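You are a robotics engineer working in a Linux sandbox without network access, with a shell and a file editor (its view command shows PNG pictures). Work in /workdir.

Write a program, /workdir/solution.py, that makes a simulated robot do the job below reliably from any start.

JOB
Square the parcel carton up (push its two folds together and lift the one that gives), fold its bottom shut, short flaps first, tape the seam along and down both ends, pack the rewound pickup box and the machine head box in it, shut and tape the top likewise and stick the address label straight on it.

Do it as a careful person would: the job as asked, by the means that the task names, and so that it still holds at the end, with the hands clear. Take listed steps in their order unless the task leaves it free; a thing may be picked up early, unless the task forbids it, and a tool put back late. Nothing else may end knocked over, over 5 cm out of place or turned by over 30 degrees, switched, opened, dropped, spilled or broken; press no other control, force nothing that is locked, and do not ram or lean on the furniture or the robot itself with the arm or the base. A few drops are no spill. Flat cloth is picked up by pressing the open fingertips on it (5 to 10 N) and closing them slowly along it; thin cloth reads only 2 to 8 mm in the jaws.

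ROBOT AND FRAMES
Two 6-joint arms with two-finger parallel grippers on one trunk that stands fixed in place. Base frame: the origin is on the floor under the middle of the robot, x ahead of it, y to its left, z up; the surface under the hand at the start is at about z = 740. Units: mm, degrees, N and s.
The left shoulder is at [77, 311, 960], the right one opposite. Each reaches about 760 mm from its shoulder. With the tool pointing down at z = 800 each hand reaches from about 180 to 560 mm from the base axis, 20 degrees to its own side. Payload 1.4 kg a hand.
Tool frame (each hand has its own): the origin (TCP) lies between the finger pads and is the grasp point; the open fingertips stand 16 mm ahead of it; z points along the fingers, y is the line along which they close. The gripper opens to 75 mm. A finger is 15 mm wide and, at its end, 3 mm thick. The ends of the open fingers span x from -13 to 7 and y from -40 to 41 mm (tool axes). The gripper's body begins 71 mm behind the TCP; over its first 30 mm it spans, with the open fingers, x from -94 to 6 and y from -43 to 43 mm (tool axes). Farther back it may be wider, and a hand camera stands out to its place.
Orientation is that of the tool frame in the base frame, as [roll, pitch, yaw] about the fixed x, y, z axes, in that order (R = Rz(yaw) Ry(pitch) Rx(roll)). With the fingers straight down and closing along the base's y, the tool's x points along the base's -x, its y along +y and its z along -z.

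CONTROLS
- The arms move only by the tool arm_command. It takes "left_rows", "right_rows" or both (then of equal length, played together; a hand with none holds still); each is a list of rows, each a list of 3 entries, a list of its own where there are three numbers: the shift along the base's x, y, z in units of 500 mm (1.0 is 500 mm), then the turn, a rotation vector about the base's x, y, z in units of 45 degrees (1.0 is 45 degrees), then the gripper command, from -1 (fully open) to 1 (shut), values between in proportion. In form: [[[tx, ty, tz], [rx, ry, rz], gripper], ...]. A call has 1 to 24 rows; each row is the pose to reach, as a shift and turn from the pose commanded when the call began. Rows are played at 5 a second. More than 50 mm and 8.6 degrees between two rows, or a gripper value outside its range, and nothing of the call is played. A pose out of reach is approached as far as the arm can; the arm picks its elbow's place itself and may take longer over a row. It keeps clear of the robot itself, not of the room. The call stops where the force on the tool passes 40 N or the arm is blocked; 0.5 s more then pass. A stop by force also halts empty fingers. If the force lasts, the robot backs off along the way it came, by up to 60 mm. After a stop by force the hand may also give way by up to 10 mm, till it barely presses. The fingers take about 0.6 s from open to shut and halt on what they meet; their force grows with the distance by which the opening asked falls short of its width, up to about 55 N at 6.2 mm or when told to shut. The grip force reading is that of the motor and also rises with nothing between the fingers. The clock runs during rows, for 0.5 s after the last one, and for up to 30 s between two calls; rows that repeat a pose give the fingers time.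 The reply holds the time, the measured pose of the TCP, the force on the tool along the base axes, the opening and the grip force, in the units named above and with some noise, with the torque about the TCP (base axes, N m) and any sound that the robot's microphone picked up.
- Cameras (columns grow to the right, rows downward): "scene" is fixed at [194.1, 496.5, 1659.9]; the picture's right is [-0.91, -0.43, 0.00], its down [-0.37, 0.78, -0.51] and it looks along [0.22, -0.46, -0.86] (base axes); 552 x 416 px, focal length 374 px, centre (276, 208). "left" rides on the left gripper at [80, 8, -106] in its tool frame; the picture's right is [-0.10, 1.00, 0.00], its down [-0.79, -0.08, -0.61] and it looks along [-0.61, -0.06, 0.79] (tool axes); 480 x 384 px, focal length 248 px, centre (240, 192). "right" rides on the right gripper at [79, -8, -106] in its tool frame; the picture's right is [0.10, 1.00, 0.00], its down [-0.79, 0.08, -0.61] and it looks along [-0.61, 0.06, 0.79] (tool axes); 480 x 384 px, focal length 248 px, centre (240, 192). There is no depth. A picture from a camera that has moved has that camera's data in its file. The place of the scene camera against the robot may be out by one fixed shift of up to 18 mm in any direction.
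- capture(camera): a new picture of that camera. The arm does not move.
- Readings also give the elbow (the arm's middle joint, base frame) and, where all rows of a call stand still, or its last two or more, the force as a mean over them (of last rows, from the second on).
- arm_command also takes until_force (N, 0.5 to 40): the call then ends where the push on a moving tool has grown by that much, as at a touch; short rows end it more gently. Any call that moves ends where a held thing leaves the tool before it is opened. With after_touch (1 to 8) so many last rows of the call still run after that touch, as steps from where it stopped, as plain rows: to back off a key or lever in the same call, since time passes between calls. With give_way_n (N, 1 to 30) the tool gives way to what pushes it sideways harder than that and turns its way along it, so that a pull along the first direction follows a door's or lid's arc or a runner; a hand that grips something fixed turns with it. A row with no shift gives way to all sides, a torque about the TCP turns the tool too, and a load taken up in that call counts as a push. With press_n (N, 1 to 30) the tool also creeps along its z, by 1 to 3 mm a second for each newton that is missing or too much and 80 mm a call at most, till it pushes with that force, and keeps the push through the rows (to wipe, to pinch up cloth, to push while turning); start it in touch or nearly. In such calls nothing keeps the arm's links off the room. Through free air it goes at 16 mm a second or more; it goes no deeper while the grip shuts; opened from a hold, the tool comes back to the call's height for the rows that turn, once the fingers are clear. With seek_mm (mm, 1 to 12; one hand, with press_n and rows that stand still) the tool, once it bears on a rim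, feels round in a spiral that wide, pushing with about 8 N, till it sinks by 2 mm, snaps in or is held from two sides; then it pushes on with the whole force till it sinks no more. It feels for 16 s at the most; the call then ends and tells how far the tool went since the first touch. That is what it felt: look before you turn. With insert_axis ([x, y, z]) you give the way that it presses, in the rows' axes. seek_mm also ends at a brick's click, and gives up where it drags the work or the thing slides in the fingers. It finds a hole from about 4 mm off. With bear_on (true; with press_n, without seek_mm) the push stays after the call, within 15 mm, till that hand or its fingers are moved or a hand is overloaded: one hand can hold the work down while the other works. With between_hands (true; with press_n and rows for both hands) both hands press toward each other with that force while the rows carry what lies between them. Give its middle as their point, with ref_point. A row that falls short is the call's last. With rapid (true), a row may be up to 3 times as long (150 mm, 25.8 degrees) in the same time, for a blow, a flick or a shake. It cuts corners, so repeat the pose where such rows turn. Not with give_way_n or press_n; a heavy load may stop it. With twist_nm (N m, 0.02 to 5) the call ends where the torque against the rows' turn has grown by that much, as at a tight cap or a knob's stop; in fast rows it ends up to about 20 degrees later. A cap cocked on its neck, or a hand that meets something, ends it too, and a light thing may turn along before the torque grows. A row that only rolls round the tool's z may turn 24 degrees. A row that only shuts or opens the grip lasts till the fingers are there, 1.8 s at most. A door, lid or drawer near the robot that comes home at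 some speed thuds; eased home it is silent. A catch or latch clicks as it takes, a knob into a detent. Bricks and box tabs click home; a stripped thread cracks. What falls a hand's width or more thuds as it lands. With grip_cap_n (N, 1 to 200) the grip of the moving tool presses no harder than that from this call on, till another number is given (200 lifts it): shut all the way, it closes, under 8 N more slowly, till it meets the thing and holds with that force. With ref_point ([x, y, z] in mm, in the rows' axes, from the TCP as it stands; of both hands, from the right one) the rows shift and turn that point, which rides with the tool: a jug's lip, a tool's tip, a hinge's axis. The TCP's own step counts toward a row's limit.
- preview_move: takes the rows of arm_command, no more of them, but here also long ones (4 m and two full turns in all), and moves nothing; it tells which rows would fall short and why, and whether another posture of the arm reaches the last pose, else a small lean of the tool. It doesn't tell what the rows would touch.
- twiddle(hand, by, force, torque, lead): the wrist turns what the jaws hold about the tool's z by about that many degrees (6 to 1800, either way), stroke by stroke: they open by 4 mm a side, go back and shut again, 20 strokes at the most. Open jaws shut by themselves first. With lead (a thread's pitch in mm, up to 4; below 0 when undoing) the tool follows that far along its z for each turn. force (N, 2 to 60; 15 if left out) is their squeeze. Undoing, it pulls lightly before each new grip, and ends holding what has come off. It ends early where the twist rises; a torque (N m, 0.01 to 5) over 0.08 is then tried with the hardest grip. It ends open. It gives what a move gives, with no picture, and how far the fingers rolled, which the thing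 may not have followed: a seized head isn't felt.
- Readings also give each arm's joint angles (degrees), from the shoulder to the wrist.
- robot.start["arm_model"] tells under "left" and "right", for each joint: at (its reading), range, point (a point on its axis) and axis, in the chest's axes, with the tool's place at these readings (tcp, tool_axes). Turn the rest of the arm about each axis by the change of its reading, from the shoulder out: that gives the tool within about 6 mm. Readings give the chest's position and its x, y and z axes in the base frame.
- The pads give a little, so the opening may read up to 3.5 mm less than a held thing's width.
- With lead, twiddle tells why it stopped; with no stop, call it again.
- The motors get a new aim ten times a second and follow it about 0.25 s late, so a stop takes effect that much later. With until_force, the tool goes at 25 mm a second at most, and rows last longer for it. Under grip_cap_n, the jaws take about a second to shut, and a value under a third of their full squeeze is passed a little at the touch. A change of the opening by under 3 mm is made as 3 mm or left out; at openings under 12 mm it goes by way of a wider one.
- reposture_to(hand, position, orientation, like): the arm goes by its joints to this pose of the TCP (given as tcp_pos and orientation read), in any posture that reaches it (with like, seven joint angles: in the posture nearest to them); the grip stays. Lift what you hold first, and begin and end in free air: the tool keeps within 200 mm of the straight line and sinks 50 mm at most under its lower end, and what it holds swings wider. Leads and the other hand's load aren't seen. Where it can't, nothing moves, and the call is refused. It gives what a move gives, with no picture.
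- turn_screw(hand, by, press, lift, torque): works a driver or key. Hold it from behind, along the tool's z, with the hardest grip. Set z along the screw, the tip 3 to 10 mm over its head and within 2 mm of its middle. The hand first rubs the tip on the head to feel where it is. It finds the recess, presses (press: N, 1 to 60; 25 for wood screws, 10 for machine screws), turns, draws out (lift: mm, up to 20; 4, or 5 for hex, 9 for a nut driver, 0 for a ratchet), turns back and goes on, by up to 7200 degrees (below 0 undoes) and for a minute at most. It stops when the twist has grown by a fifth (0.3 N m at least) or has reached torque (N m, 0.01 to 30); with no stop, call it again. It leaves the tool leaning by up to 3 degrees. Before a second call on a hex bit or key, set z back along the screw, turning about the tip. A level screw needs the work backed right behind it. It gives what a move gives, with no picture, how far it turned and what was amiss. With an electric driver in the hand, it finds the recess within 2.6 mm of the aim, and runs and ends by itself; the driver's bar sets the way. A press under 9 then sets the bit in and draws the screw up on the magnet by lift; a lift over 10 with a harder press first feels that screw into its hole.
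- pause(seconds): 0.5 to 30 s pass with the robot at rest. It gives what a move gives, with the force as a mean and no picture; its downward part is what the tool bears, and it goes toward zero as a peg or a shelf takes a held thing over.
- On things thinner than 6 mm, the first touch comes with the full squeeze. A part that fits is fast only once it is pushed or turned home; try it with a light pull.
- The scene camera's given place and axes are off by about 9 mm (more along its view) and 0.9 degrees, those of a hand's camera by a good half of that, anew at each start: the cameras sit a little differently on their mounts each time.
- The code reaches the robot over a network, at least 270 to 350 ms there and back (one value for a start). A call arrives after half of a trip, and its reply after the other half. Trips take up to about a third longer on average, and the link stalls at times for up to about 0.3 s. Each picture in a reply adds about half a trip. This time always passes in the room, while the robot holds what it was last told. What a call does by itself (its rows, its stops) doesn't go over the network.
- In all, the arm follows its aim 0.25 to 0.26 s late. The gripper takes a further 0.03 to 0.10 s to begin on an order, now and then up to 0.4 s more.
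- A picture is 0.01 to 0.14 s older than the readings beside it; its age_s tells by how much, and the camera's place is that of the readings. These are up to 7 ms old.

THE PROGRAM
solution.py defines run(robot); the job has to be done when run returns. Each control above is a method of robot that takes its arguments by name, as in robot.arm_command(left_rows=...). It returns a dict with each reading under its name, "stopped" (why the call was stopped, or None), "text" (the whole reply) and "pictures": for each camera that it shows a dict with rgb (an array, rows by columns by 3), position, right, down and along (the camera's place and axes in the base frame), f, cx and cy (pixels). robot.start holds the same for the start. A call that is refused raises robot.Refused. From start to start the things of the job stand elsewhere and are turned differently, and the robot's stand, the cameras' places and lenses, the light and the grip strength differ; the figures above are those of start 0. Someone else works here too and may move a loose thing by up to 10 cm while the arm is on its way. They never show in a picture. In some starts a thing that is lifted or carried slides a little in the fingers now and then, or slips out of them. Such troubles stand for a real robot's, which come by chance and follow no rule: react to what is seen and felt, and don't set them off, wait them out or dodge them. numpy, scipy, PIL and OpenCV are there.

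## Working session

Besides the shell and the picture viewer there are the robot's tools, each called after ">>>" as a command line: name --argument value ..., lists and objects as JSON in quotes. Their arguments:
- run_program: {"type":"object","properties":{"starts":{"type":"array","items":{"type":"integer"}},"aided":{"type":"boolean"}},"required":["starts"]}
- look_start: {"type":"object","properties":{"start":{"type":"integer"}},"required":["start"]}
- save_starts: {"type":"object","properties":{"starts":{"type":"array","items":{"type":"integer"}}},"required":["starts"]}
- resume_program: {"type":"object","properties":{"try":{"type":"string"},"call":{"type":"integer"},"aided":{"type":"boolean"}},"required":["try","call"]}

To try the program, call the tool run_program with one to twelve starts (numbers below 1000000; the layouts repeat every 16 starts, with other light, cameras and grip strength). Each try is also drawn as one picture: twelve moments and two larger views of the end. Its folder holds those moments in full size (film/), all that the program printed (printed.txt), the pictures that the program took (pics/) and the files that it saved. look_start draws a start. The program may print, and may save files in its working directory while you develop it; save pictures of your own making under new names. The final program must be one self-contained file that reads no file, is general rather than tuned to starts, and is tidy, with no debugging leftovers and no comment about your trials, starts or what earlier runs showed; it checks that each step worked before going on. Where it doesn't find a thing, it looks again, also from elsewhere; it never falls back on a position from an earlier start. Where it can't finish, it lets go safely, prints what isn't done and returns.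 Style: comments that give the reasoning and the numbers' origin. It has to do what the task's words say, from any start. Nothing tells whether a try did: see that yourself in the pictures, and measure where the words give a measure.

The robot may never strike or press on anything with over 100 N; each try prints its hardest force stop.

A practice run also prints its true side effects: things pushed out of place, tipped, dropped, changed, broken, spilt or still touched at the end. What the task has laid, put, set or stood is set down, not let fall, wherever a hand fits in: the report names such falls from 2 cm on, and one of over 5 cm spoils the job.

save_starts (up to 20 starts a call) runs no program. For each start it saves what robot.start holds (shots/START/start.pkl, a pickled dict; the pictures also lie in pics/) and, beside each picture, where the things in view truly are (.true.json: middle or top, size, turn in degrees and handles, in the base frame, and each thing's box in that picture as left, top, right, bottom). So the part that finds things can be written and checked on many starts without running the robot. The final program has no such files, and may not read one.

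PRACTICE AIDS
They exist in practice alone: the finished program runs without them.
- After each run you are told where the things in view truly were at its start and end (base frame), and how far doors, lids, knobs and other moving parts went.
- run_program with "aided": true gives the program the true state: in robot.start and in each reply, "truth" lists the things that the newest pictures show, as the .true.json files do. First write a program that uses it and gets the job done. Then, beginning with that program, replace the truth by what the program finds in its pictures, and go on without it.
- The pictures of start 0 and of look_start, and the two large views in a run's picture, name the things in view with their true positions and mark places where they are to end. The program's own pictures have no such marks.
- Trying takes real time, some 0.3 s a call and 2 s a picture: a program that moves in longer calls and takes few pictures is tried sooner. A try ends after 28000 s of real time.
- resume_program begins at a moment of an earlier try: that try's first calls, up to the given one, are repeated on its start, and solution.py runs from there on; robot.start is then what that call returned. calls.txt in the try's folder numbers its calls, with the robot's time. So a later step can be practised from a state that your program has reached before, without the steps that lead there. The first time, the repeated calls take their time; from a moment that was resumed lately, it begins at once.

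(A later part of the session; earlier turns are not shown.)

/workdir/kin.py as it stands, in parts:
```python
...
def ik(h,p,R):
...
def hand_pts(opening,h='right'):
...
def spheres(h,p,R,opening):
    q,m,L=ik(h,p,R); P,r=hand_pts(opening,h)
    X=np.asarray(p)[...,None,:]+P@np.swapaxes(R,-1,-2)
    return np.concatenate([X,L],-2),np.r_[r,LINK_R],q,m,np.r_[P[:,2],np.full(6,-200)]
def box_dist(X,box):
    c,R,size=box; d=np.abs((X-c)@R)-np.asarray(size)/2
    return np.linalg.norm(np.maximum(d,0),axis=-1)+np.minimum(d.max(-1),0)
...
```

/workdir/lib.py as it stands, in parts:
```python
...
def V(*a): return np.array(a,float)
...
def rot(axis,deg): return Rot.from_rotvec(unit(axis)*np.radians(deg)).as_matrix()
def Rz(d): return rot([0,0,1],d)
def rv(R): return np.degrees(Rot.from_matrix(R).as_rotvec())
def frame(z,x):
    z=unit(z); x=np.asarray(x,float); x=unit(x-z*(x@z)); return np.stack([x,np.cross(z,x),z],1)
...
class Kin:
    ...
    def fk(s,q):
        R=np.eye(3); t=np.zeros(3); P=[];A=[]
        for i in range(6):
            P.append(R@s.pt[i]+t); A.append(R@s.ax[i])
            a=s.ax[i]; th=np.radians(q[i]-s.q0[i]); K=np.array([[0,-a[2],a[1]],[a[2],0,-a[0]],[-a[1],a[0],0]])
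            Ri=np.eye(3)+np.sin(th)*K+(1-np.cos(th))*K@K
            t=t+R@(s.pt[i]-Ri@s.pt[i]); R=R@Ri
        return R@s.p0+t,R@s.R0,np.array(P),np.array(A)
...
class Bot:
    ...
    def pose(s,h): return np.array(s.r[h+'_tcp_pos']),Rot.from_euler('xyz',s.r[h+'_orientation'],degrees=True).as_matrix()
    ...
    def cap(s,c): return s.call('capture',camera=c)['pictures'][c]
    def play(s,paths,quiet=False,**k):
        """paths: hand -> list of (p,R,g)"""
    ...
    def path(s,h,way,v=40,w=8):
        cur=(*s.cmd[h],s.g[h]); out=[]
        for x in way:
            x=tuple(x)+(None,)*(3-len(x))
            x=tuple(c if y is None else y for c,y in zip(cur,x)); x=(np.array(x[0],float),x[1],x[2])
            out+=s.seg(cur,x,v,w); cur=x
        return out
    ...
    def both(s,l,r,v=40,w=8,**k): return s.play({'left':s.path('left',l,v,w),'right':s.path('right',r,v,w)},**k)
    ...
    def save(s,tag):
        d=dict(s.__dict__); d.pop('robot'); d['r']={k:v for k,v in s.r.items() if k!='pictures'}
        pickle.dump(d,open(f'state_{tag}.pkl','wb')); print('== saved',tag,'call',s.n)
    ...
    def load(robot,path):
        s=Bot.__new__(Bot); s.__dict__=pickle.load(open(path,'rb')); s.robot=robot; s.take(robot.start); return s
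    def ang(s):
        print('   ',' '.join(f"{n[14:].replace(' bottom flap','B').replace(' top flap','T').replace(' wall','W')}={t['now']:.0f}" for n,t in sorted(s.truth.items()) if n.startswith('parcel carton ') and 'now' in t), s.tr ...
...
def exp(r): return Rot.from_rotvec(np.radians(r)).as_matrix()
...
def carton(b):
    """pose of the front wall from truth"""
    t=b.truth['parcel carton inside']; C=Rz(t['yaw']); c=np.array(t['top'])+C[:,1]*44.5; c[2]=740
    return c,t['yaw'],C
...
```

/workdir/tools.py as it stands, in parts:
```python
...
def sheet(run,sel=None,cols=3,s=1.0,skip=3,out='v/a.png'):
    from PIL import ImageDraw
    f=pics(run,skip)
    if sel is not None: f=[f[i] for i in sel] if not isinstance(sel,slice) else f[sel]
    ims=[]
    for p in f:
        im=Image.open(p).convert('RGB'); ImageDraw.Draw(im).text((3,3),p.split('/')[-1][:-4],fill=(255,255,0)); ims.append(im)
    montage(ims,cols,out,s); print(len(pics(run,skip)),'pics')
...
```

```bash
cd /workdir
cat > t3.py <<'E'
from kin import *
Z=V(0,0,1)
def sq(h,c,u,w,al,th,sg):
    s=1 if h=='left' else -1; f=np.cross(u,Z); e=f*np.cos(np.radians(th))-Z*np.sin(np.radians(th))
    a=np.radians(al); z=-s*u*np.cos(a)+e*np.sin(a); x=sg*(e*np.cos(a)+s*u*np.sin(a)); R=frame(z,x)
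    return c+s*u*w-16*z,R
if __name__=='__main__':
  for al in(25,40):
   for w in(112,77):
    for c in[(370,-100),(370,0),(450,-100),(450,0),(530,-100),(530,0)]:
      row=[]
      for az in(60,90,110):
        for z in (825,900):
          ok=[th for th in range(-60,200,5) if min(ik(h,*sq(h,V(*c,z),Rz(az)@V(1,0,0),w,al,th,1))[1] for h in('left','right'))>4]
          row.append(f"{az}/{z}:{ok[0] if ok else ''}..{ok[-1] if ok else ''}")
      print(al,w,c,' '.join(row))
E
python t3.py; cat tab.py | head -30; python tab.py
```

```text
25 112 (370, -100) 60/825:85..90 60/900:70..85 90/825:95..120 90/900:95..105 110/825:.. 110/900:..
25 112 (370, 0) 60/825:.. 60/900:.. 90/825:35..140 90/900:20..130 110/825:100..100 110/900:..
25 112 (450, -100) 60/825:.. 60/900:.. 90/825:25..105 90/900:15..95 110/825:.. 110/900:..
25 112 (450, 0) 60/825:.. 60/900:.. 90/825:25..125 90/900:15..120 110/825:.. 110/900:..
25 112 (530, -100) 60/825:.. 60/900:.. 90/825:10..95 90/900:5..85 110/825:.. 110/900:..
25 112 (530, 0) 60/825:.. 60/900:.. 90/825:15..110 90/900:5..105 110/825:.. 110/900:..
25 77 (370, -100) 60/825:80..100 60/900:65..90 90/825:35..125 90/900:20..115 110/825:.. 110/900:..
25 77 (370, 0) 60/825:.. 60/900:.. 90/825:40..145 90/900:25..140 110/825:55..110 110/900:40..100
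25 77 (450, -100) 60/825:50..75 60/900:30..70 90/825:25..115 90/900:10..105 110/825:.. 110/900:..
25 77 (450, 0) 60/825:.. 60/900:.. 90/825:25..130 90/900:15..125 110/825:75..90 110/900:25..80
25 77 (530, -100) 60/825:.. 60/900:20..25 90/825:10..100 90/900:5..90 110/825:.. 110/900:..
25 77 (530, 0) 60/825:.. 60/900:.. 90/825:15..110 90/900:5..105 110/825:.. 110/900:15..25
40 112 (370, -100) 60/825:75..95 60/900:55..90 90/825:35..120 90/900:30..110 110/825:.. 110/900:..
40 112 (370, 0) 60/825:90..95 60/900:20..20 90/825:35..135 90/900:30..125 110/825:50..105 110/900:35..95
40 112 (450, -100) 60/825:45..80 60/900:35..75 90/825:25..110 90/900:15..100 110/825:.. 110/900:..
40 112 (450, 0) 60/825:.. 60/900:.. 90/825:25..120 90/900:15..110 110/825:35..90 110/900:20..85
40 112 (530, -100) 60/825:30..60 60/900:20..55 90/825:15..95 90/900:10..90 110/825:.. 110/900:5..10
40 112 (530, 0) 60/825:.. 60/900:15..15 90/825:15..105 90/900:10..100 110/825:25..75 110/900:15..70
40 77 (370, -100) 60/825:65..100 60/900:45..95 90/825:35..125 90/900:30..115 110/825:95..105 110/900:10..10
40 77 (370, 0) 60/825:30..100 60/900:15..90 90/825:35..135 90/900:20..130 110/825:35..110 110/900:20..100
40 77 (450, -100) 60/825:35..80 60/900:20..75 90/825:25..115 90/900:15..105 110/825:.. 110/900:10..15
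40 77 (450, 0) 60/825:25..85 60/900:15..30 90/825:25..120 90/900:15..115 110/825:30..95 110/900:15..90
40 77 (530, -100) 60/825:30..60 60/900:15..55 90/825:15..100 90/900:10..95 110/825:10..15 110/900:0..15
40 77 (530, 0) 60/825:20..25 60/900:10..25 90/825:15..105 90/900:5..95 110/825:20..75 110/900:10..75
import json,glob,pickle
for i in range(16):
    th={}
    for c in ('scene','left','right'):
        for t in json.load(open(f'shots/{i}/pics/000_{c}.true.json'))['things']:
            th[t['name']]=t
    d=pickle.load(open(f'shots/{i}/start.pkl','rb'))
    print('---',i,d['left_tcp_pos'],d['right_tcp_pos'],d['chest position'],'cam',[round(float(x)) for x in d['pictures']['scene']['position']],round(d['pictures']['scene']['f']))
    for n,t in th.items():
        if 'flap' in n or 'wall' in n:
            if i not in (3,12): continue
        t=dict(t); t.pop('box',0); t.pop('name')
        if i not in (3,12):
            if 'board' in n: continue
            print('  ',n,t.get('centre',t.get('top')),t.get('size'),t.get('yaw'))
        else: print('  ',n,t)
--- 0 [263.7, 457.5, 968.1] [304.1, -137.5, 969.5] [0.2, -0.0, 959.9] cam [194, 496, 1660] 374
   rewound pickup box [609.0, 105.0, 772.0] [110.0, 52.0, 40.0] -174.0
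   parcel carton inside [478.0, -128.0, 818.0] [208.0, 138.0] -108.0
   machine head box [600.0, 195.0, 769.0] [125.0, 50.0, 35.0] -174.0
   address label [450.0, 135.0, 827.0] [76.0, 114.0, 0.0] 96.0
   label feeder [424.0, 132.0, 789.0] [120.0, 118.0, 75.0] 96.0
--- 1 [286.0, 423.5, 966.1] [344.7, -193.0, 969.4] [0.1, 0.0, 960.1] cam [151, 199, 1790] 503
   rewound pickup box [526.0, 109.0, 772.0] [110.0, 52.0, 40.0] -144.0
   parcel carton inside [356.0, -224.0, 818.0] [208.0, 138.0] -83.0
   machine head box [473.0, 182.0, 769.0] [125.0, 50.0, 35.0] -144.0
   address label [374.0, 55.0, 827.0] [76.0, 114.0, 0.0] 126.0
   label feeder [353.0, 40.0, 789.0] [120.0, 118.0, 75.0] 126.0
   carton leaflet [738.0, -289.0, 873.0] [420.0, 193.0, 265.0] -91.0
--- 2 [283.4, 431.8, 968.4] [286.6, -172.1, 990.7] [-0.0, -0.1, 960.2] cam [217, -311, 1796] 454
   rewound pickup box [447.0, 72.0, 772.0] [110.0, 52.0, 40.0] 86.0
   parcel carton inside [395.0, -196.0, 818.0] [208.0, 138.0] -125.0
   machine head box [537.0, 66.0, 769.0] [125.0, 50.0, 35.0] 86.0
   address label [502.0, 223.0, 827.0] [76.0, 114.0, 0.0] -4.0
   label feeder [504.0, 249.0, 789.0] [120.0, 118.0, 75.0] -4.0
--- 3 [327.7, 223.2, 969.5] [322.0, -91.1, 969.1] [-0.0, -0.1, 960.1] cam [96, 63, 1733] 472
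   parcel carton {'centre': [375.0, -42.0, 742.0], 'size': [220.0, 101.0, 4.0], 'yaw': -99.0, 'tilt': 0, 'foot_top_z': [740.0, 743.0]}
   rewound pickup box {'centre': [441.0, 300.0, 772.0], 'size': [110.0, 52.0, 40.0], 'yaw': 10.0, 'tilt': 0, 'foot_top_z': [752.0, 792.0]}
   parcel carton inside {'top': [331.0, -35.0, 818.0], 'size': [208.0, 138.0], 'yaw': -99.0}
   machine head box {'centre': [458.0, 211.0, 769.0], 'size': [125.0, 50.0, 35.0], 'yaw': 10.0, 'tilt': 0, 'foot_top_z': [752.0, 787.0]}
   address label {'centre': [602.0, 283.0, 827.0], 'size': [76.0, 114.0, 0.0], 'yaw': -80.0, 'tilt': 0, 'foot_top_z': [826.0, 828.0]}
   parcel carton front bottom flap {'centre': [288.0, -28.0, 742.0], 'handles': [[264.0, 12.0, 742.0]], 'moves': 'turns', 'axis': [0.16, 0.99, 0.0], 'pivot': [325.0, -34.0, 742.0], 'now': 0.0, 'shut_open': [90.0, 0.0]}
   parcel carton left bottom flap {'centre': [297.0, 6.0, 748.0], 'handles': [[264.0, -13.0, 749.0]], 'moves': 'turns', 'axis': [-0.16, -0.99, 0.03], 'pivot': [335.0, 0.0, 748.0], 'now': 0.0, 'shut_open': [90.0, 0.0]}
   parcel carton left wall {'centre': [381.0, -7.0, 748.0], 'moves': 'turns', 'axis': [-0.99, 0.16, 0.0], 'pivot': [369.0, -81.0, 749.0], 'now': 2.0, 'shut_open': [90.0, 0.0]}
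   parcel carton back bottom flap {'centre': [264.0, -176.0, 751.0], 'handles': [[229.0, -206.0, 751.0]], 'moves': 'turns', 'axis': [-0.16, -0.99, 0.0], 'pivot': [302.0, -182.0, 751.0], 'now': 0.0, 'shut_open': [90.0, 0.0]}
   parcel carton back wall {'centre': [352.0, -190.0, 751.0], 'moves': 'turns', 'axis': [-0.99, 0.16, 0.0], 'pivot': [334.0, -298.0, 749.0], 'now': 178.0, 'shut_open': [90.0, 0.0]}
   parcel carton front top flap {'centre': [463.0, -56.0, 742.0], 'handles': [[492.0, -60.0, 742.0]], 'moves': 'turns', 'axis': [-0.16, -0.99, 0.0], 'pivot': [425.0, -50.0, 742.0], 'now': 0.0, 'shut_open': [90.0, 0.0]}
   parcel carton left top flap {'centre': [465.0, -20.0, 748.0], 'handles': [[494.0, -25.0, 748.0]], 'moves': 'turns', 'axis': [0.16, 0.99, -0.03], 'pivot': [427.0, -14.0, 748.0], 'now': 0.0, 'shut_open': [90.0, 0.0]}
   parcel carton back top flap {'centre': [439.0, -204.0, 751.0], 'handles': [[469.0, -208.0, 751.0]], 'moves': 'turns', 'axis': [0.16, 0.99, 0.0], 'pivot': [402.0, -198.0, 751.0], 'now': 0.0, 'shut_open': [90.0, 0.0]}
   olive work board {'centre': [536.0, 271.0, 746.0], 'size': [200.0, 320.0, 12.0], 'yaw': -80.0, 'tilt': 0, 'foot_top_z': [740.0, 752.0]}
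   label feeder {'centre': [628.0, 288.0, 789.0], 'size': [120.0, 118.0, 75.0], 'yaw': -80.0, 'tilt': 0, 'foot_top_z': [752.0, 827.0]}
   red tape gun {'centre': [434.0, -450.0, 769.0], 'size': [307.0, 125.0, 58.0], 'yaw': -22.0, 'tilt': 0, 'foot_top_z': [740.0, 798.0], 'handles': [[341.0, -431.0, 769.0]]}
--- 4 [284.5, 178.6, 1012.1] [304.8, -128.1, 969.6] [0.0, -0.2, 960.2] cam [-30, -44, 2098] 572
   parcel carton [458.0, -96.0, 742.0] [220.0, 101.0, 4.0] -78.0
   rewound pickup box [414.0, 144.0, 772.0] [110.0, 52.0, 40.0] 111.0
   parcel carton inside [414.0, -105.0, 818.0] [208.0, 138.0] -78.0
   machine head box [498.0, 176.0, 769.0] [125.0, 50.0, 35.0] 111.0
   address label [401.0, 305.0, 827.0] [76.0, 114.0, 0.0] 21.0
   label feeder [392.0, 329.0, 789.0] [120.0, 118.0, 75.0] 21.0
   red tape gun [441.0, -420.0, 769.0] [307.0, 125.0, 58.0] -7.0
--- 5 [266.2, 458.4, 1021.2] [300.4, -147.3, 969.5] [0.2, -0.2, 960.0] cam [120, 298, 2129] 572
   rewound pickup box [504.0, 95.0, 772.0] [110.0, 52.0, 40.0] 162.0
   parcel carton inside [418.0, -137.0, 818.0] [208.0, 138.0] -86.0
   machine head box [531.0, 181.0, 769.0] [125.0, 50.0, 35.0] 162.0
   address label [370.0, 186.0, 827.0] [76.0, 114.0, 0.0] 72.0
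   label feeder [345.0, 194.0, 789.0] [120.0, 118.0, 75.0] 72.0
--- 6 [316.4, 235.6, 1006.4] [318.7, -98.4, 969.4] [0.0, 0.0, 960.0] cam [-113, -918, 2092] 572
   parcel carton [381.0, -53.0, 742.0] [220.0, 101.0, 4.0] -95.0
   rewound pickup box [420.0, 296.0, 772.0] [110.0, 52.0, 40.0] 6.0
   parcel carton inside [337.0, -49.0, 818.0] [208.0, 138.0] -95.0
   machine head box [429.0, 206.0, 769.0] [125.0, 50.0, 35.0] 6.0
   address label [579.0, 266.0, 827.0] [76.0, 114.0, 0.0] -84.0
   label feeder [605.0, 269.0, 789.0] [120.0, 118.0, 75.0] -84.0
   carton leaflet [691.0, -92.0, 873.0] [420.0, 193.0, 265.0] -88.0
--- 7 [234.4, 496.5, 969.6] [270.6, -38.8, 969.3] [-0.2, 0.0, 960.1] cam [224, -197, 1753] 460
   parcel carton [463.0, -60.0, 742.0] [220.0, 101.0, 4.0] -76.0
   rewound pickup box [531.0, 327.0, 772.0] [110.0, 52.0, 40.0] -8.0
   parcel carton inside [420.0, -71.0, 818.0] [208.0, 138.0] -76.0
   machine head box [519.0, 238.0, 769.0] [125.0, 50.0, 35.0] -8.0
   address label [679.0, 261.0, 827.0] [76.0, 114.0, 0.0] -98.0
--- 8 [282.8, 431.6, 989.0] [324.3, -223.1, 969.4] [-0.2, 0.2, 959.9] cam [550, -897, 1407] 429
   rewound pickup box [594.0, 130.0, 772.0] [110.0, 52.0, 40.0] 28.0
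   parcel carton inside [512.0, -234.0, 818.0] [208.0, 138.0] -112.0
   machine head box [635.0, 50.0, 769.0] [125.0, 50.0, 35.0] 28.0
   address label [752.0, 162.0, 827.0] [76.0, 114.0, 0.0] -62.0
--- 9 [271.3, 449.2, 968.9] [300.1, -144.9, 1017.9] [0.1, 0.1, 959.9] cam [303, 229, 1801] 439
   parcel carton [551.0, -177.0, 742.0] [220.0, 101.0, 4.0] -94.0
   rewound pickup box [479.0, 205.0, 772.0] [110.0, 52.0, 40.0] -15.0
   parcel carton inside [506.0, -174.0, 818.0] [208.0, 138.0] -94.0
   machine head box [455.0, 118.0, 769.0] [125.0, 50.0, 35.0] -15.0
   address label [617.0, 121.0, 827.0] [76.0, 114.0, 0.0] -105.0
--- 10 [233.7, 495.1, 968.1] [258.5, -87.6, 1023.4] [-0.1, -0.0, 960.0] cam [67, -651, 1445] 489
   rewound pickup box [610.0, 256.0, 772.0] [110.0, 52.0, 40.0] -147.0
   parcel carton inside [360.0, -75.0, 818.0] [208.0, 138.0] -86.0
   machine head box [561.0, 332.0, 769.0] [125.0, 50.0, 35.0] -147.0
   address label [456.0, 210.0, 827.0] [76.0, 114.0, 0.0] 123.0
   label feeder [434.0, 195.0, 789.0] [120.0, 118.0, 75.0] 123.0
--- 11 [248.1, 482.3, 999.7] [319.2, -98.9, 969.7] [0.0, -0.1, 959.9] cam [220, 225, 1792] 427
   rewound pickup box [510.0, 299.0, 772.0] [110.0, 52.0, 40.0] -98.0
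   parcel carton inside [420.0, -112.0, 818.0] [208.0, 138.0] -110.0
   machine head box [421.0, 311.0, 769.0] [125.0, 50.0, 35.0] -98.0
   address label [445.0, 152.0, 827.0] [76.0, 114.0, 0.0] 172.0
   label feeder [441.0, 126.0, 789.0] [120.0, 118.0, 75.0] 172.0
--- 12 [300.4, 398.3, 967.6] [333.7, -258.7, 969.3] [0.1, -0.0, 960.0] cam [185, -142, 1829] 379
   rewound pickup box {'centre': [421.0, -23.0, 772.0], 'size': [110.0, 52.0, 40.0], 'yaw': 131.0, 'tilt': 0, 'foot_top_z': [752.0, 792.0]}
   parcel carton inside {'top': [343.0, -240.0, 818.0], 'size': [208.0, 138.0], 'yaw': -90.0}
   machine head box {'centre': [490.0, 36.0, 769.0], 'size': [125.0, 50.0, 35.0], 'yaw': 131.0, 'tilt': 0, 'foot_top_z': [752.0, 787.0]}
   address label {'centre': [354.0, 124.0, 827.0], 'size': [76.0, 114.0, 0.0], 'yaw': 41.0, 'tilt': 0, 'foot_top_z': [826.0, 828.0]}
   parcel carton left bottom flap {'centre': [303.0, -205.0, 748.0], 'handles': [[273.0, -229.0, 749.0]], 'moves': 'turns', 'axis': [0.0, -1.0, 0.03], 'pivot': [341.0, -205.0, 748.0], 'now': 0.0, 'shut_open': [90.0, 0.0]}
   parcel carton front bottom flap {'centre': [299.0, -240.0, 742.0], 'handles': [[269.0, -204.0, 742.0]], 'moves': 'turns', 'axis': [0.0, 1.0, 0.0], 'pivot': [337.0, -240.0, 742.0], 'now': 0.0, 'shut_open': [90.0, 0.0]}
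   parcel carton left wall {'centre': [388.0, -205.0, 748.0], 'moves': 'turns', 'axis': [-1.0, 0.0, 0.0], 'pivot': [388.0, -280.0, 749.0], 'now': 2.0, 'shut_open': [90.0, 0.0]}
   parcel carton back bottom flap {'centre': [299.0, -390.0, 751.0], 'handles': [[269.0, -426.0, 751.0]], 'moves': 'turns', 'axis': [0.0, -1.0, 0.0], 'pivot': [337.0, -390.0, 751.0], 'now': 0.0, 'shut_open': [90.0, 0.0]}
   parcel carton back wall {'centre': [388.0, -390.0, 751.0], 'moves': 'turns', 'axis': [-1.0, 0.0, 0.0], 'pivot': [388.0, -500.0, 749.0], 'now': 178.0, 'shut_open': [90.0, 0.0]}
   parcel carton left top flap {'centre': [473.0, -205.0, 748.0], 'handles': [[503.0, -205.0, 748.0]], 'moves': 'turns', 'axis': [0.0, 1.0, -0.03], 'pivot': [435.0, -205.0, 748.0], 'now': 0.0, 'shut_open': [90.0, 0.0]}
   parcel carton front top flap {'centre': [477.0, -240.0, 742.0], 'handles': [[507.0, -240.0, 742.0]], 'moves': 'turns', 'axis': [0.0, -1.0, 0.0], 'pivot': [439.0, -240.0, 742.0], 'now': 0.0, 'shut_open': [90.0, 0.0]}
   parcel carton back top flap {'centre': [477.0, -390.0, 751.0], 'handles': [[507.0, -390.0, 751.0]], 'moves': 'turns', 'axis': [0.0, 1.0, 0.0], 'pivot': [439.0, -390.0, 751.0], 'now': 0.0, 'shut_open': [90.0, 0.0]}
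   label feeder {'centre': [337.0, 143.0, 789.0], 'size': [120.0, 118.0, 75.0], 'yaw': 41.0, 'tilt': 0, 'foot_top_z': [752.0, 827.0]}
   olive work board {'centre': [398.0, 73.0, 746.0], 'size': [200.0, 320.0, 12.0], 'yaw': 41.0, 'tilt': 0, 'foot_top_z': [740.0, 752.0]}
   carton leaflet {'centre': [728.0, -310.0, 873.0], 'size': [420.0, 193.0, 265.0], 'yaw': -90.0, 'tilt': 0, 'foot_top_z': [740.0, 1005.0]}
   red tape gun {'centre': [428.0, -630.0, 769.0], 'size': [307.0, 125.0, 58.0], 'yaw': 0.0, 'tilt': 0, 'foot_top_z': [740.0, 798.0], 'handles': [[334.0, -647.0, 769.0]]}
--- 13 [215.4, 510.8, 969.4] [267.0, -60.8, 969.0] [-0.1, 0.1, 960.1] cam [215, 239, 1814] 550
   parcel carton [493.0, -21.0, 742.0] [220.0, 101.0, 4.0] -90.0
   rewound pickup box [606.0, 382.0, 772.0] [110.0, 52.0, 40.0] -90.0
   parcel carton inside [448.0, -21.0, 818.0] [208.0, 138.0] -90.0
   machine head box [516.0, 382.0, 769.0] [125.0, 50.0, 35.0] -90.0
   address label [561.0, 227.0, 827.0] [76.0, 114.0, 0.0] 180.0
   label feeder [561.0, 201.0, 789.0] [120.0, 118.0, 75.0] 180.0
--- 14 [257.6, 466.0, 1023.7] [300.9, -146.1, 969.1] [-0.0, 0.0, 960.0] cam [229, -150, 1806] 505
   rewound pickup box [482.0, 269.0, 772.0] [110.0, 52.0, 40.0] -91.0
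   parcel carton inside [366.0, -146.0, 818.0] [208.0, 138.0] -106.0
   machine head box [393.0, 271.0, 769.0] [125.0, 50.0, 35.0] -91.0
   address label [435.0, 115.0, 827.0] [76.0, 114.0, 0.0] 179.0
   label feeder [434.0, 89.0, 789.0] [120.0, 118.0, 75.0] 179.0
--- 15 [246.7, 479.1, 1009.4] [261.1, -82.8, 1013.4] [0.1, 0.0, 960.0] cam [265, 265, 1779] 525
   parcel carton [468.0, -90.0, 742.0] [220.0, 101.0, 4.0] -68.0
   rewound pickup box [516.0, 191.0, 772.0] [110.0, 52.0, 40.0] 80.0
   parcel carton inside [427.0, -107.0, 818.0] [208.0, 138.0] -68.0
   machine head box [604.0, 175.0, 769.0] [125.0, 50.0, 35.0] 80.0
   address label [588.0, 335.0, 827.0] [76.0, 114.0, 0.0] -10.0
   label feeder [593.0, 361.0, 789.0] [120.0, 118.0, 75.0] -10.0
```

```bash
cd /workdir && cat > t3.py <<'E'
from kin import *
from scipy.spatial.transform import Rotation as Rot
Z=V(0,0,1)
def grasp(s,al,th,sg):
    # frame: u=+y (toward left), f=+x
    u=V(0,1,0); e=V(np.cos(np.radians(th)),0,-np.sin(np.radians(th))); a=np.radians(al)
    return frame(-s*u*np.cos(a)+e*np.sin(a),sg*(e*np.cos(a)+s*u*np.sin(a)))
def best(h,c,az,w,prof,dirn=1):
    """prof: (x0,x1,z0,z1) extent about the grip point at the start"""
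    s=1 if h=='left' else -1; A=Rz(az-90); x0,x1,z0,z1=prof
    corners=np.array([(x,0,z) for x in(x0,x1) for z in(z0,z1)],float)
    T=np.array([rot([0,1,0],dirn*t) for t in(0,22,45,68,90)])
    hz=740-(corners@np.swapaxes(T,1,2))[...,2].min(1)+V(0,12,12,12,0)
    G=[(al,th,sg) for al in(15,25,35,45,55,65,75) for sg in(1,-1) for th in range(-20,150,10)]
    R=np.array([grasp(s,*g) for g in G]); p=V(0,s*w,0)-R@V(0,0,16)
    P,r=hand_pts(50,h); X=p[:,None]+P@np.swapaxes(R,1,2)
    d=box_dist(X,(V((x0+x1)/2,0,(z0+z1)/2),np.eye(3),V(x1-x0,2*w,z1-z0)))-r
    free=(d[:,P[:,2]<-30].min(1)>4)
    RR=A@T[None]@R[:,None]; pp=np.einsum('ij,tjk,gk->gti',A,T,p)+V(c[0],c[1],0)+hz[None,:,None]*Z
    X,r,q,m,_=spheres(h,pp,RR,50); low=(X[...,2]-r).min((1,2))-745
    sc=np.where(free,np.minimum(m.min(1),low),-99); i=sc.argmax(); return round(sc[i]),G[i]
if __name__=='__main__':
  for dirn in(1,-1):
    for c in[(360,-50),(360,-200),(360,-320),(450,-50),(450,-200),(450,-320),(540,-50),(540,-200),(540,-320)]:
        row=[]
        for az in(60,75,90,105,120):
            l=best('left',c,az,77,(-110,110,-126,51),dirn); r=best('right',c,az,77,(-110,110,-126,51),dirn)
            row.append(f"{az}: {l[0]}/{r[0]}")
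            if az==75: ex=(l[1],r[1])
        print(dirn,c,'  '.join(row),ex)
E
python t3.py
```

```text
1 (360, -50) 60: 11/15  75: 21/11  90: 18/21  105: 17/14  120: 22/9 ((25, 30, -1), (35, 60, 1))
1 (360, -200) 60: 16/15  75: 21/17  90: 28/13  105: 38/12  120: 49/13 ((25, 30, 1), (35, 30, -1))
1 (360, -320) 60: 13/12  75: 22/12  90: 33/12  105: 45/12  120: 50/7 ((15, 20, 1), (55, 10, -1))
1 (450, -50) 60: -4/18  75: 20/18  90: 21/21  105: 25/8  120: 30/-4 ((25, 10, -1), (35, 40, 1))
1 (450, -200) 60: 0/18  75: 17/20  90: 26/10  105: 36/4  120: 47/-4 ((15, 10, 1), (35, 20, -1))
1 (450, -320) 60: -19/17  75: 14/9  90: 25/5  105: 37/-3  120: 43/-6 ((15, -20, 1), (55, 10, -1))
1 (540, -50) 60: -10/26  75: 2/20  90: 14/17  105: 23/-4  120: 31/-10 ((25, -20, -1), (25, 30, 1))
1 (540, -200) 60: -31/21  75: 9/17  90: 20/3  105: 33/-8  120: 44/-12 ((15, -20, 1), (25, 10, -1))
1 (540, -320) 60: -59/18  75: -18/3  90: 9/-8  105: 19/-14  120: 29/-26 ((15, -20, 1), (45, 0, -1))
-1 (360, -50) 60: 8/13  75: 19/3  90: 16/20  105: 18/11  120: 25/7 ((25, 120, -1), (35, 140, 1))
-1 (360, -200) 60: 16/12  75: 21/15  90: 27/11  105: 38/9  120: 49/10 ((25, 120, 1), (35, 120, -1))
-1 (360, -320) 60: 12/12  75: 21/12  90: 33/10  105: 45/9  120: 51/4 ((15, 110, 1), (55, 100, -1))
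-1 (450, -50) 60: -6/17  75: 18/18  90: 19/21  105: 25/6  120: 36/-6 ((25, 100, -1), (35, 130, 1))
-1 (450, -200) 60: 0/18  75: 17/18  90: 26/7  105: 34/1  120: 47/-8 ((15, 100, 1), (35, 110, -1))
-1 (450, -320) 60: -9/14  75: 14/6  90: 24/2  105: 36/-6  120: 42/-14 ((15, 70, 1), (45, 100, -1))
-1 (540, -50) 60: -16/26  75: 2/19  90: 14/17  105: 20/-5  120: 31/-12 ((25, 70, -1), (25, 120, 1))
-1 (540, -200) 60: -26/17  75: 8/17  90: 19/0  105: 32/-10  120: 42/-13 ((15, 70, 1), (25, 100, -1))
-1 (540, -320) 60: -43/16  75: -11/1  90: 9/-10  105: 19/-13  120: 29/-22 ((15, 60, 1), (45, 90, -1))
```

```bash
cd /workdir && cat > ex.py <<'E'
from lib import *
from kin import *
Z=V(0,0,1)
def interp(A,B,t): return exp(rv(B@A.T)*t)@A
def hop(b,goals,lift=90,g=None):
    """lift, swing by the joints, come down"""
    P={}
    for h,(p,R) in goals.items():
        p0,R0=b.cmd[h]; q0=ik(h,p0+Z*lift,R0)[0]; q1=ik(h,p+Z*lift,R)[0]
        way=[fk(h,q0+(q1-q0)*t)+(g,) for t in np.linspace(0,1,2+int(np.abs(q1-q0).max()/7))]+[(p,R,g)]
        P[h]=b.path(h,way,v=30)
    return b.play(P)
def plan_squeeze(h,poses,u,w,lo,hi,opening=50):
    """poses: [(c,C)] of the carton; u: local outward normal of this hand's wall"""
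    e1=V(0,0,1); e2=np.cross(u,e1); G=[];R=[]
    for al in(15,25,35,45,55,65):
        for sg in(1,-1):
            for th in range(0,360,10):
                e=e1*np.cos(np.radians(th))+e2*np.sin(np.radians(th)); a=np.radians(al)
                R.append(frame(-u*np.cos(a)+e*np.sin(a),sg*(e*np.cos(a)+u*np.sin(a)))); G.append((al,th,sg))
    R=np.array(R); p=u*w-R@V(0,0,16); P,r=hand_pts(opening,h); X=p[:,None]+P@np.swapaxes(R,1,2)
    d=box_dist(X,((lo+hi)/2,np.eye(3),hi-lo))-r; free=d[:,P[:,2]<-30].min(1)>6
    c=np.array([x[0] for x in poses]); C=np.array([x[1] for x in poses])
    X,r,q,m,_=spheres(h,np.einsum('tjk,gk->gtj',C,p)+c,C[None]@R[:,None],opening)
    sc=np.where(free,np.minimum(m.min(1),(X[...,2]-r).min((1,2))-750),-99); i=sc.argmax()
    print(h,'squeeze',G[i],round(sc[i])); return p[i],R[i]
def quarter(b,c0,C0,c1,C1,axis,lo,hi,bite=14):
    corners=np.array([(x,y,z) for x in(lo[0],hi[0]) for y in(lo[1],hi[1]) for z in(lo[2],hi[2])])
    poses=[]
    for t in np.linspace(0,1,19):
        C=interp(C0,C1,t); c=c0+(c1-c0)*t; c[2]=740-(corners@C.T)[:,2].min()+min(20,300*t,300*(1-t)); poses.append((c,C))
    ul=np.eye(3)[axis]*np.sign(C0[1,axis]); w=hi[axis]+2
    U={'left':ul,'right':-ul}; G={h:plan_squeeze(h,poses[::3],U[h],w,lo,hi) for h in U}
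    def at(h,P,d,dz=0): return (P[0]+P[1]@(G[h][0]+U[h]*d)+Z*dz,P[1]@G[h][1],-1/3)
    hop(b,{h:at(h,poses[0],30)[:2] for h in U},g=-1/3)
    b.play({h:b.path(h,[at(h,poses[0],-bite)],v=6) for h in U}); b.cap('scene'); b.ang()
    b.play({h:b.path(h,[at(h,P,-bite) for P in poses[1:10]],v=10) for h in U}); b.cap('scene'); b.ang()
    b.play({h:b.path(h,[at(h,P,-bite) for P in poses[10:]]+[at(h,poses[-1],-bite,-6)],v=10) for h in U}); b.cap('scene'); b.ang()
    b.play({h:b.path(h,[at(h,poses[-1],30,-3)],v=8) for h in U}); b.cap('scene'); b.ang()
E
cat > solution.py <<'E'
import sys; sys.path.insert(0,'/workdir')
from ex import *
def run(robot):
    b=Bot.load(robot,'/workdir/runs/013_start3/state_end.pkl')
    b.both([(b.cmd['left'][0]+V(0,30,60),)],[(b.pose('right')[0]+V(0,-20,60),)]); b.cap('scene'); b.ang()
    c,yaw,C=carton(b); a=C[:,0]; C0=np.stack([a,Z,np.cross(a,Z)],1); c0=c+Z*77
    a1=Rz(75-180)@V(1,0,0); C1=np.stack([a1,np.cross(Z,a1),Z],1)
    quarter(b,c0,C0,V(385,-110,0),C1,0,V(-110,-77,-127),V(110,77,127))
    b.save('up'); print(b.truth['parcel carton left wall'],b.truth['parcel carton right wall'])
E
```

```text
(no output)
```

>>> resume_program --try "013_start3" --call 46 --aided true

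```text
start 3: the program ran to its end; ended at 103 s after 11 calls; force stops 0; side effects: parcel back top is still touched; picture: runs/019_start3/film.png
truly, at the start (base frame, mm): parcel carton middle [375.0, -42.0, 742.0], turned -99.0 degrees; rewound pickup box middle [441.0, 300.0, 772.0], turned 10.0 degrees; parcel carton inside top [331.0, -35.0, 818.0], turned -99.0 degrees; machine head box middle [458.0, 211.0, 769.0], turned 10.0 degrees; address label middle [602.0, 283.0, 827.0], turned -80.0 degrees; parcel carton front bottom flap middle [288.0, -28.0, 742.0], turned to 0.0 degrees (shut 90.0, open 0.0); parcel carton left bottom flap middle [297.0, 6.0, 748.0], turned to 0.0 degrees (shut 90.0, open 0.0); parcel carton left wall middle [381.0, -7.0, 748.0], turned to 2.0 degrees (shut 90.0, open 0.0); parcel carton back bottom flap middle [264.0, -176.0, 751.0], turned to 0.0 degrees (shut 90.0, open 0.0); parcel carton back wall middle [352.0, -190.0, 751.0], turned to 178.0 degrees (shut 90.0, open 0.0); parcel carton front top flap middle [463.0, -56.0, 742.0], turned to 0.0 degrees (shut 90.0, open 0.0); parcel carton left top flap middle [465.0, -20.0, 748.0], turned to 0.0 degrees (shut 90.0, open 0.0); parcel carton back top flap middle [439.0, -204.0, 751.0], turned to 0.0 degrees (shut 90.0, open 0.0); olive work board middle [536.0, 271.0, 746.0], turned -80.0 degrees; label feeder middle [628.0, 288.0, 789.0], turned -80.0 degrees; red tape gun middle [434.0, -450.0, 769.0], turned -22.0 degrees
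truly, at the end (base frame, mm): parcel carton middle [355.0, -92.0, 744.0], turned -105.0 degrees; rewound pickup box middle [441.0, 300.0, 772.0], turned 10.0 degrees; parcel carton inside top [312.0, -83.0, 821.0], turned -105.0 degrees; machine head box middle [458.0, 211.0, 769.0], turned 10.0 degrees; address label middle [602.0, 283.0, 827.0], turned -80.0 degrees; parcel carton back wall middle [326.0, -202.0, 847.0], turned to 137.5 degrees (shut 90.0, open 0.0); parcel carton back top flap middle [412.0, -224.0, 846.0], turned to 2.0 degrees (shut 90.0, open 0.0); parcel carton right wall middle [312.0, -255.0, 792.0], turned to 42.5 degrees (shut 90.0, open 0.0); parcel carton right top flap middle [394.0, -277.0, 791.0], turned to -1.4 degrees (shut 90.0, open 0.0); parcel carton left wall middle [369.0, -40.0, 800.0], turned to 42.5 degrees (shut 90.0, open 0.0); parcel carton left top flap middle [451.0, -61.0, 800.0], turned to 0.0 degrees (shut 90.0, open 0.0); parcel carton back bottom flap middle [240.0, -179.0, 847.0], turned to -0.0 degrees (shut 90.0, open 0.0); parcel carton right bottom flap middle [230.0, -232.0, 792.0], turned to 0.4 degrees (shut 90.0, open 0.0); parcel carton left bottom flap middle [287.0, -18.0, 800.0], turned to -0.3 degrees (shut 90.0, open 0.0); parcel carton front top flap middle [441.0, -115.0, 745.0], turned to 1.2 degrees (shut 90.0, open 0.0); parcel carton front bottom flap middle [269.0, -70.0, 745.0], turned to 0.7 degrees (shut 90.0, open 0.0)
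truly, parts that move: parcel carton front bottom flap turns from 90 (shut) to 0 (open) degrees: 0 at the start, 0 to 0.8 on the way, 0.7 at the end; parcel carton left bottom flap turns from 90 (shut) to 0 (open) degrees: 0 at the start, -0.3 to 0 on the way, -0.3 at the end; parcel carton left wall turns from 90 (shut) to 0 (open) degrees: 2 at the start, 2 to 135 on the way, 42.5 at the end; parcel carton back bottom flap turns from 90 (shut) to 0 (open) degrees: 0 at the start, 0 to 0 on the way, -0 at the end; parcel carton back wall turns from 90 (shut) to 0 (open) degrees: 178 at the start, 45 to 178 on the way, 137.5 at the end; parcel carton front top flap turns from 90 (shut) to 0 (open) degrees: 0 at the start, 0 to 1.2 on the way, 1.2 at the end; parcel carton left top flap turns from 90 (shut) to 0 (open) degrees: 0 at the start, 0 to 0 on the way, 0 at the end; parcel carton back top flap turns from 90 (shut) to 0 (open) degrees: 0 at the start, 0 to 11.7 on the way, 2 at the end
83 r p [ 365.1 -182.5  965.2] err [-0.3  4.   0.1] [1.1 0.1 0.2] F [ 0.6 -0.1 -2.1] op 0.0 q [  2  13 102  58  53  14]
    backB=-0 backT=0 backW=100 frontB=1 frontT=0 leftB=-0 leftT=0 leftW=80 rightB=0 rightT=-0 rightW=80 [370.0, -100.0, 742.0] -98.0 0
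left squeeze (35, 210, -1) 7
right squeeze (45, 140, -1) 12
#49 t89 l p [385.   54.3 823.3] err [ 1.2 -0.2  1.7] [ 0.  -0.4 -0.3] F [-1.7  0.8  4.2] op 50.0 q [ 15  48 140 -72  41  95]
#49 t89 r p [ 340.1 -250.6  822.7] err [-0.   0.2 -1.6] [-0.2  0.1 -0.1] F [1.8 0.5 0.1] op 50.2 q [-24  29 160 -44  34  71]
#50 t91 l p [394.4  26.7 816.9] err [16.7 15.8 -4.7] [1.5 0.5 5.2] F [ 1.4  6.9 -1.8] op 50.0 q [ 21  49 139 -75  52 100]
#50 t91 r p [ 356.4 -221.   819.7] err [ 10.1 -13.8  -4.6] [-2.7 -0.3 -3.8] F [-1.6 -7.   0.5] op 50.2 q [-14  32 163 -63  45  85]
    backB=-0 backT=0 backW=87 frontB=1 frontT=0 leftB=-0 leftT=0 leftW=93 rightB=0 rightT=-0 rightW=93 [365.0, -98.0, 742.0] -102.0 0
#52 t96 l p [398.4   6.3 918.7] err [1.1 2.3 0. ] [ 0.1 -0.4  0.2] F [-4.4  1.1  0.3] op 50.0 q [ 21  28 112  15  40 104]
#52 t96 r p [ 355.1 -215.1  912.8] err [ 0.4 -2.8 -2.7] [-1.1 -0.4  0. ] F [ 2.4 -1.6 -0.3] op 50.2 q [-13   8 132  36  44  88]
    backB=-0 backT=0 backW=98 frontB=1 frontT=0 leftB=-0 leftT=0 leftW=82 rightB=0 rightT=-0 rightW=82 [353.0, -132.0, 742.0] -106.0 0
#54 t100 l p [415.9  -4.2 868.7] err [-2.3 -0.3 -0.2] [ 0.  -0.1 -0.2] F [-7.4  0.4  1.6] op 50.0 q [20 61 66 76 33 98]
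#54 t100 r p [ 388.6 -213.5  929.3] err [24.9  4.  59.6] [ 7.7 -6.  -5. ] F [-1.8 -0.7 21.9] op 49.2 q [-14  35 104  79  34  89]
    backB=-0 backT=12 backW=96 frontB=1 frontT=0 leftB=-0 leftT=0 leftW=84 rightB=0 rightT=-0 rightW=84 [354.0, -132.0, 746.0] -106.0 5
#56 t102 l p [429.1  37.6 872.1] err [-0.5 -1.   0.2] [-0.3 -0.3  0.2] F [-2.9 -0.5  0.6] op 50.0 q [14 63 62 85 35 89]
#56 t102 r p [ 352.7 -259.3  884.6] err [ 0.4  0.7 11.9] [ 1.5  0.1 -0.6] F [-1.  -1.8  1.7] op 50.0 q [-21  40 104  81  48  83]
    backB=-0 backT=2 backW=137 frontB=1 frontT=1 leftB=-0 leftT=0 leftW=43 rightB=0 rightT=-0 rightW=43 [355.0, -92.0, 744.0] -105.0 1
== saved up call 57
{'name': 'parcel carton left wall', 'centre': [369.0, -39.0, 800.0], 'moves': 'turns', 'axis': [-0.97, 0.26, 0.0], 'pivot': [355.0, -95.0, 848.0], 'now': 42.6, 'shut_open': [90.0, 0.0]} {'name': 'parcel carton right wall', 'centre': [312.0, -254.0, 792.0], 'moves': 'turns', 'axis': [-0.97, 0.26, 0.0], 'pivot': [327.0, -199.0, 743.0], 'now': 42.6, 'shut_open': [90.0, 0.0]}
```

```bash
cd /workdir && python -c "
from tools import *
sheet(19,sel=slice(-5,None),cols=3,s=0.8,skip=0)"
```

```text
5 pics
```

View /workdir/v/a.png

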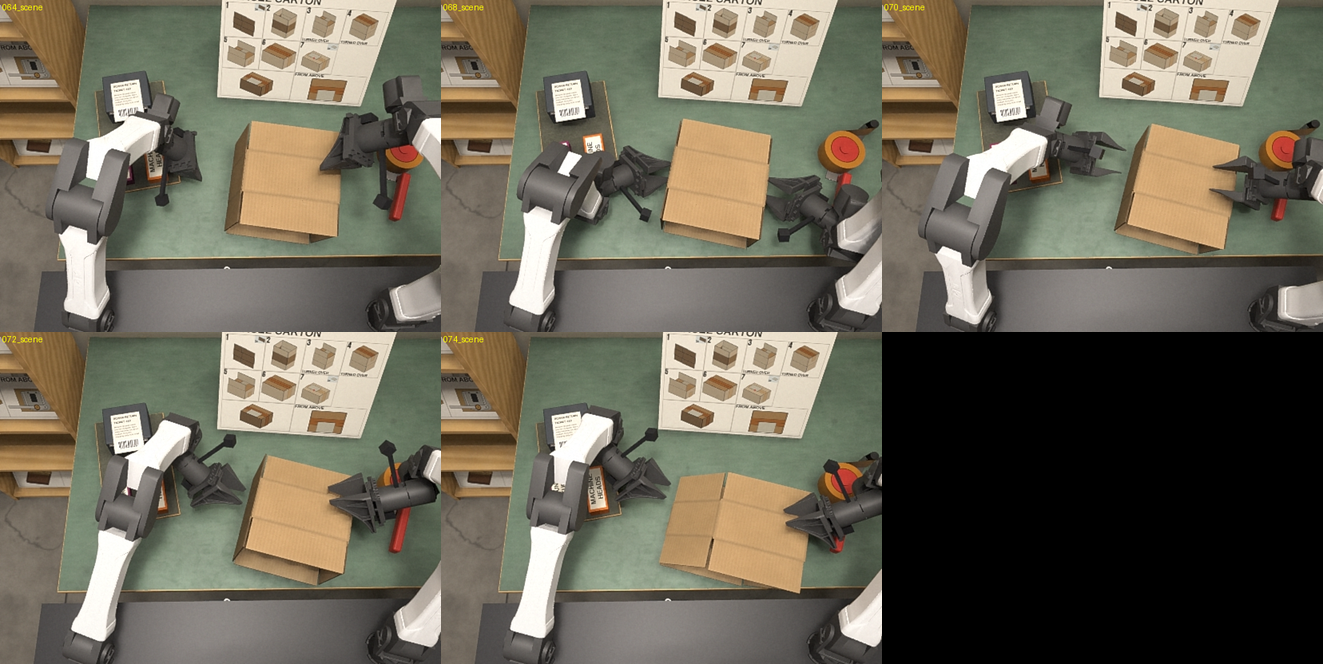

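```bash
cd /workdir && python - <<'E'
s=open('ex.py').read()
s=s.replace("""    b.play({h:b.path(h,[at(h,P,-bite) for P in poses[1:10]],v=10) for h in U}); b.cap('scene'); b.ang()
""","""    b.save('bite')
    for P in poses[1:6]:
        b.play({h:b.path(h,[at(h,P,-bite)],v=10) for h in U}); b.cap('scene'); b.cap('right'); b.ang()
    return
""")
open('ex.py','w').write(s)
E
```

```text
(no output)
```

>>> resume_program --try "013_start3" --call 46 --aided true

```text
start 3: the program ran to its end; ended at 104 s after 20 calls; force stops 0; side effects: parcel right is still touched; parcel left is still touched; picture: runs/020_start3/film.png
truly, at the start (base frame, mm): parcel carton middle [375.0, -42.0, 742.0], turned -99.0 degrees; rewound pickup box middle [441.0, 300.0, 772.0], turned 10.0 degrees; parcel carton inside top [331.0, -35.0, 818.0], turned -99.0 degrees; machine head box middle [458.0, 211.0, 769.0], turned 10.0 degrees; address label middle [602.0, 283.0, 827.0], turned -80.0 degrees; parcel carton front bottom flap middle [288.0, -28.0, 742.0], turned to 0.0 degrees (shut 90.0, open 0.0); parcel carton left bottom flap middle [297.0, 6.0, 748.0], turned to 0.0 degrees (shut 90.0, open 0.0); parcel carton left wall middle [381.0, -7.0, 748.0], turned to 2.0 degrees (shut 90.0, open 0.0); parcel carton back bottom flap middle [264.0, -176.0, 751.0], turned to 0.0 degrees (shut 90.0, open 0.0); parcel carton back wall middle [352.0, -190.0, 751.0], turned to 178.0 degrees (shut 90.0, open 0.0); parcel carton front top flap middle [463.0, -56.0, 742.0], turned to 0.0 degrees (shut 90.0, open 0.0); parcel carton left top flap middle [465.0, -20.0, 748.0], turned to 0.0 degrees (shut 90.0, open 0.0); parcel carton back top flap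 middle [439.0, -204.0, 751.0], turned to 0.0 degrees (shut 90.0, open 0.0); olive work board middle [536.0, 271.0, 746.0], turned -80.0 degrees; label feeder middle [628.0, 288.0, 789.0], turned -80.0 degrees; red tape gun middle [434.0, -450.0, 769.0], turned -22.0 degrees
truly, at the end (base frame, mm): parcel carton middle [366.0, -120.0, 761.0], turned -108.0 degrees; rewound pickup box middle [441.0, 300.0, 772.0], turned 10.0 degrees; machine head box middle [458.0, 211.0, 769.0], turned 10.0 degrees; address label middle [602.0, 283.0, 827.0], turned -80.0 degrees; parcel carton left wall middle [405.0, -2.0, 855.0], turned to 110.9 degrees (shut 90.0, open 0.0); parcel carton right wall middle [337.0, -211.0, 818.0], turned to 110.9 degrees (shut 90.0, open 0.0); parcel carton left bottom flap middle [324.0, 25.0, 855.0], turned to -0.3 degrees (shut 90.0, open 0.0); parcel carton left top flap middle [486.0, -28.0, 855.0], turned to 0.0 degrees (shut 90.0, open 0.0); parcel carton right top flap middle [417.0, -238.0, 817.0], turned to -0.0 degrees (shut 90.0, open 0.0); parcel carton back wall middle [375.0, -93.0, 911.0], turned to 69.1 degrees (shut 90.0, open 0.0); parcel carton right bottom flap middle [256.0, -185.0, 817.0], turned to 0.4 degrees (shut 90.0, open 0.0); parcel carton back bottom flap middle [291.0, -66.0, 911.0], turned to -0.0 degrees (shut 90.0, open 0.0); parcel carton back top flap middle [460.0, -121.0, 911.0], turned to 0.0 degrees (shut 90.0, open 0.0); parcel carton front top flap middle [451.0, -147.0, 761.0], turned to 0.0 degrees (shut 90.0, open 0.0); parcel carton front bottom flap middle [282.0, -92.0, 761.0], turned to 0.7 degrees (shut 90.0, open 0.0); red tape gun middle [434.0, -450.0, 769.0], turned -22.0 degrees
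truly, parts that move: parcel carton front bottom flap turns from 90 (shut) to 0 (open) degrees: 0 at the start, 0 to 0.7 on the way, 0.7 at the end; parcel carton left bottom flap turns from 90 (shut) to 0 (open) degrees: 0 at the start, -0.3 to 0 on the way, -0.3 at the end; parcel carton left wall turns from 90 (shut) to 0 (open) degrees: 2 at the start, 2 to 110.9 on the way, 110.9 at the end; parcel carton back bottom flap turns from 90 (shut) to 0 (open) degrees: 0 at the start, 0 to 0 on the way, -0 at the end; parcel carton back wall turns from 90 (shut) to 0 (open) degrees: 178 at the start, 69.1 to 178 on the way, 69.1 at the end; parcel carton front top flap turns from 90 (shut) to 0 (open) degrees: 0 at the start, 0 to 0 on the way, 0 at the end; parcel carton left top flap turns from 90 (shut) to 0 (open) degrees: 0 at the start, 0 to 0 on the way, 0 at the end; parcel carton back top flap turns from 90 (shut) to 0 (open) degrees: 0 at the start, 0 to 0 on the way, 0 at the end
-0 backT=0 backW=88 frontB=1 frontT=0 leftB=-0 leftT=0 leftW=93 rightB=0 rightT=-0 rightW=93 [365.0, -99.0, 742.0] -102.0 0
== saved bite call 51
#52 t93 l p [396.6  25.8 838.1] err [ 17.1  15.5 -12.7] [2.1 0.7 5.6] F [ 2.4  6.6 -2.4] op 50.0 q [ 21  41 139 -62  52 101]
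#52 t93 r p [ 354.7 -220.4  845.9] err [  7.5 -12.6  -6.5] [-2.9 -0.3 -3.4] F [-0.6 -3.6 -3.6] op 50.2 q [-14  18 162 -42  45  85]
    backB=-0 backT=0 backW=86 frontB=1 frontT=0 leftB=-0 leftT=0 leftW=94 rightB=0 rightT=-0 rightW=94 [365.0, -102.0, 742.0] -104.0 0
#55 t96 l p [397.   25.1 849.5] err [ 15.5  15.5 -16.4] [2.8 0.6 5.5] F [ 2.   6.3 -3.1] op 50.0 q [ 21  36 138 -51  51 102]
#55 t96 r p [ 354.7 -219.9  859.6] err [  6.6 -11.6  -6.9] [-2.8 -0.1 -2.8] F [-2.2 -5.6 -2.2] op 50.2 q [-14  11 159 -27  45  85]
    backB=-0 backT=0 backW=85 frontB=1 frontT=0 leftB=-0 leftT=0 leftW=95 rightB=0 rightT=-0 rightW=95 [365.0, -105.0, 742.0] -105.0 0
#58 t98 l p [397.1  25.3 860.3] err [ 13.5  16.5 -16.4] [3.2 0.9 5.3] F [-0.7  6.6 -1.8] op 50.0 q [ 20  31 136 -40  50 102]
#58 t98 r p [ 354.5 -220.3  869.1] err [  5.5 -11.4  -7.4] [-2.7  0.  -2.5] F [-1.3 -6.7 -1. ] op 50.2 q [-14   7 156 -15  45  86]
    backB=-0 backT=0 backW=84 frontB=1 frontT=0 leftB=-0 leftT=0 leftW=96 rightB=0 rightT=-0 rightW=96 [365.0, -108.0, 742.0] -105.0 0
#61 t100 l p [397.5  23.9 869.2] err [ 11.8  15.8 -17.4] [3.5 0.7 4.7] F [ 1.   5.6 -4. ] op 50.0 q [ 20  29 133 -30  49 102]
#61 t100 r p [ 354.2 -219.9  878.6] err [  4.3 -10.5  -7. ] [-2.5  0.  -2.1] F [-0.5 -4.8 -0.3] op 50.2 q [-14   5 152  -4  45  86]
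    backB=-0 backT=0 backW=81 frontB=1 frontT=0 leftB=-0 leftT=0 leftW=99 rightB=0 rightT=-0 rightW=99 [365.0, -113.0, 744.0] -106.0 1
#64 t102 l p [396.1  19.1 883. ] err [  8.2  11.8 -12.4] [2.6 0.1 3.5] F [ 0.   3.1 -2.2] op 50.0 q [ 21  26 130 -20  47 103]
#64 t102 r p [ 353.3 -216.4  887.2] err [ 2.4 -6.4 -6.5] [-2.3  0.3 -1.1] F [ 1.5 -4.2 -1.1] op 50.2 q [-13   4 148   6  45  86]
    backB=-0 backT=0 backW=69 frontB=1 frontT=0 leftB=-0 leftT=0 leftW=111 rightB=0 rightT=-0 rightW=111 [366.0, -120.0, 760.0] -108.0 10
== saved up call 66
{'name': 'parcel carton left wall', 'centre': [405.0, -2.0, 854.0], 'moves': 'turns', 'axis': [-0.95, 0.31, 0.0], 'pivot': [409.0, 10.0, 928.0], 'now': 110.9, 'shut_open': [90.0, 0.0]} {'name': 'parcel carton right wall', 'centre': [337.0, -211.0, 818.0], 'moves': 'turns', 'axis': [-0.95, 0.31, 0.0], 'pivot': [333.0, -223.0, 743.0], 'now': 110.9, 'shut_open': [90.0, 0.0]}
```

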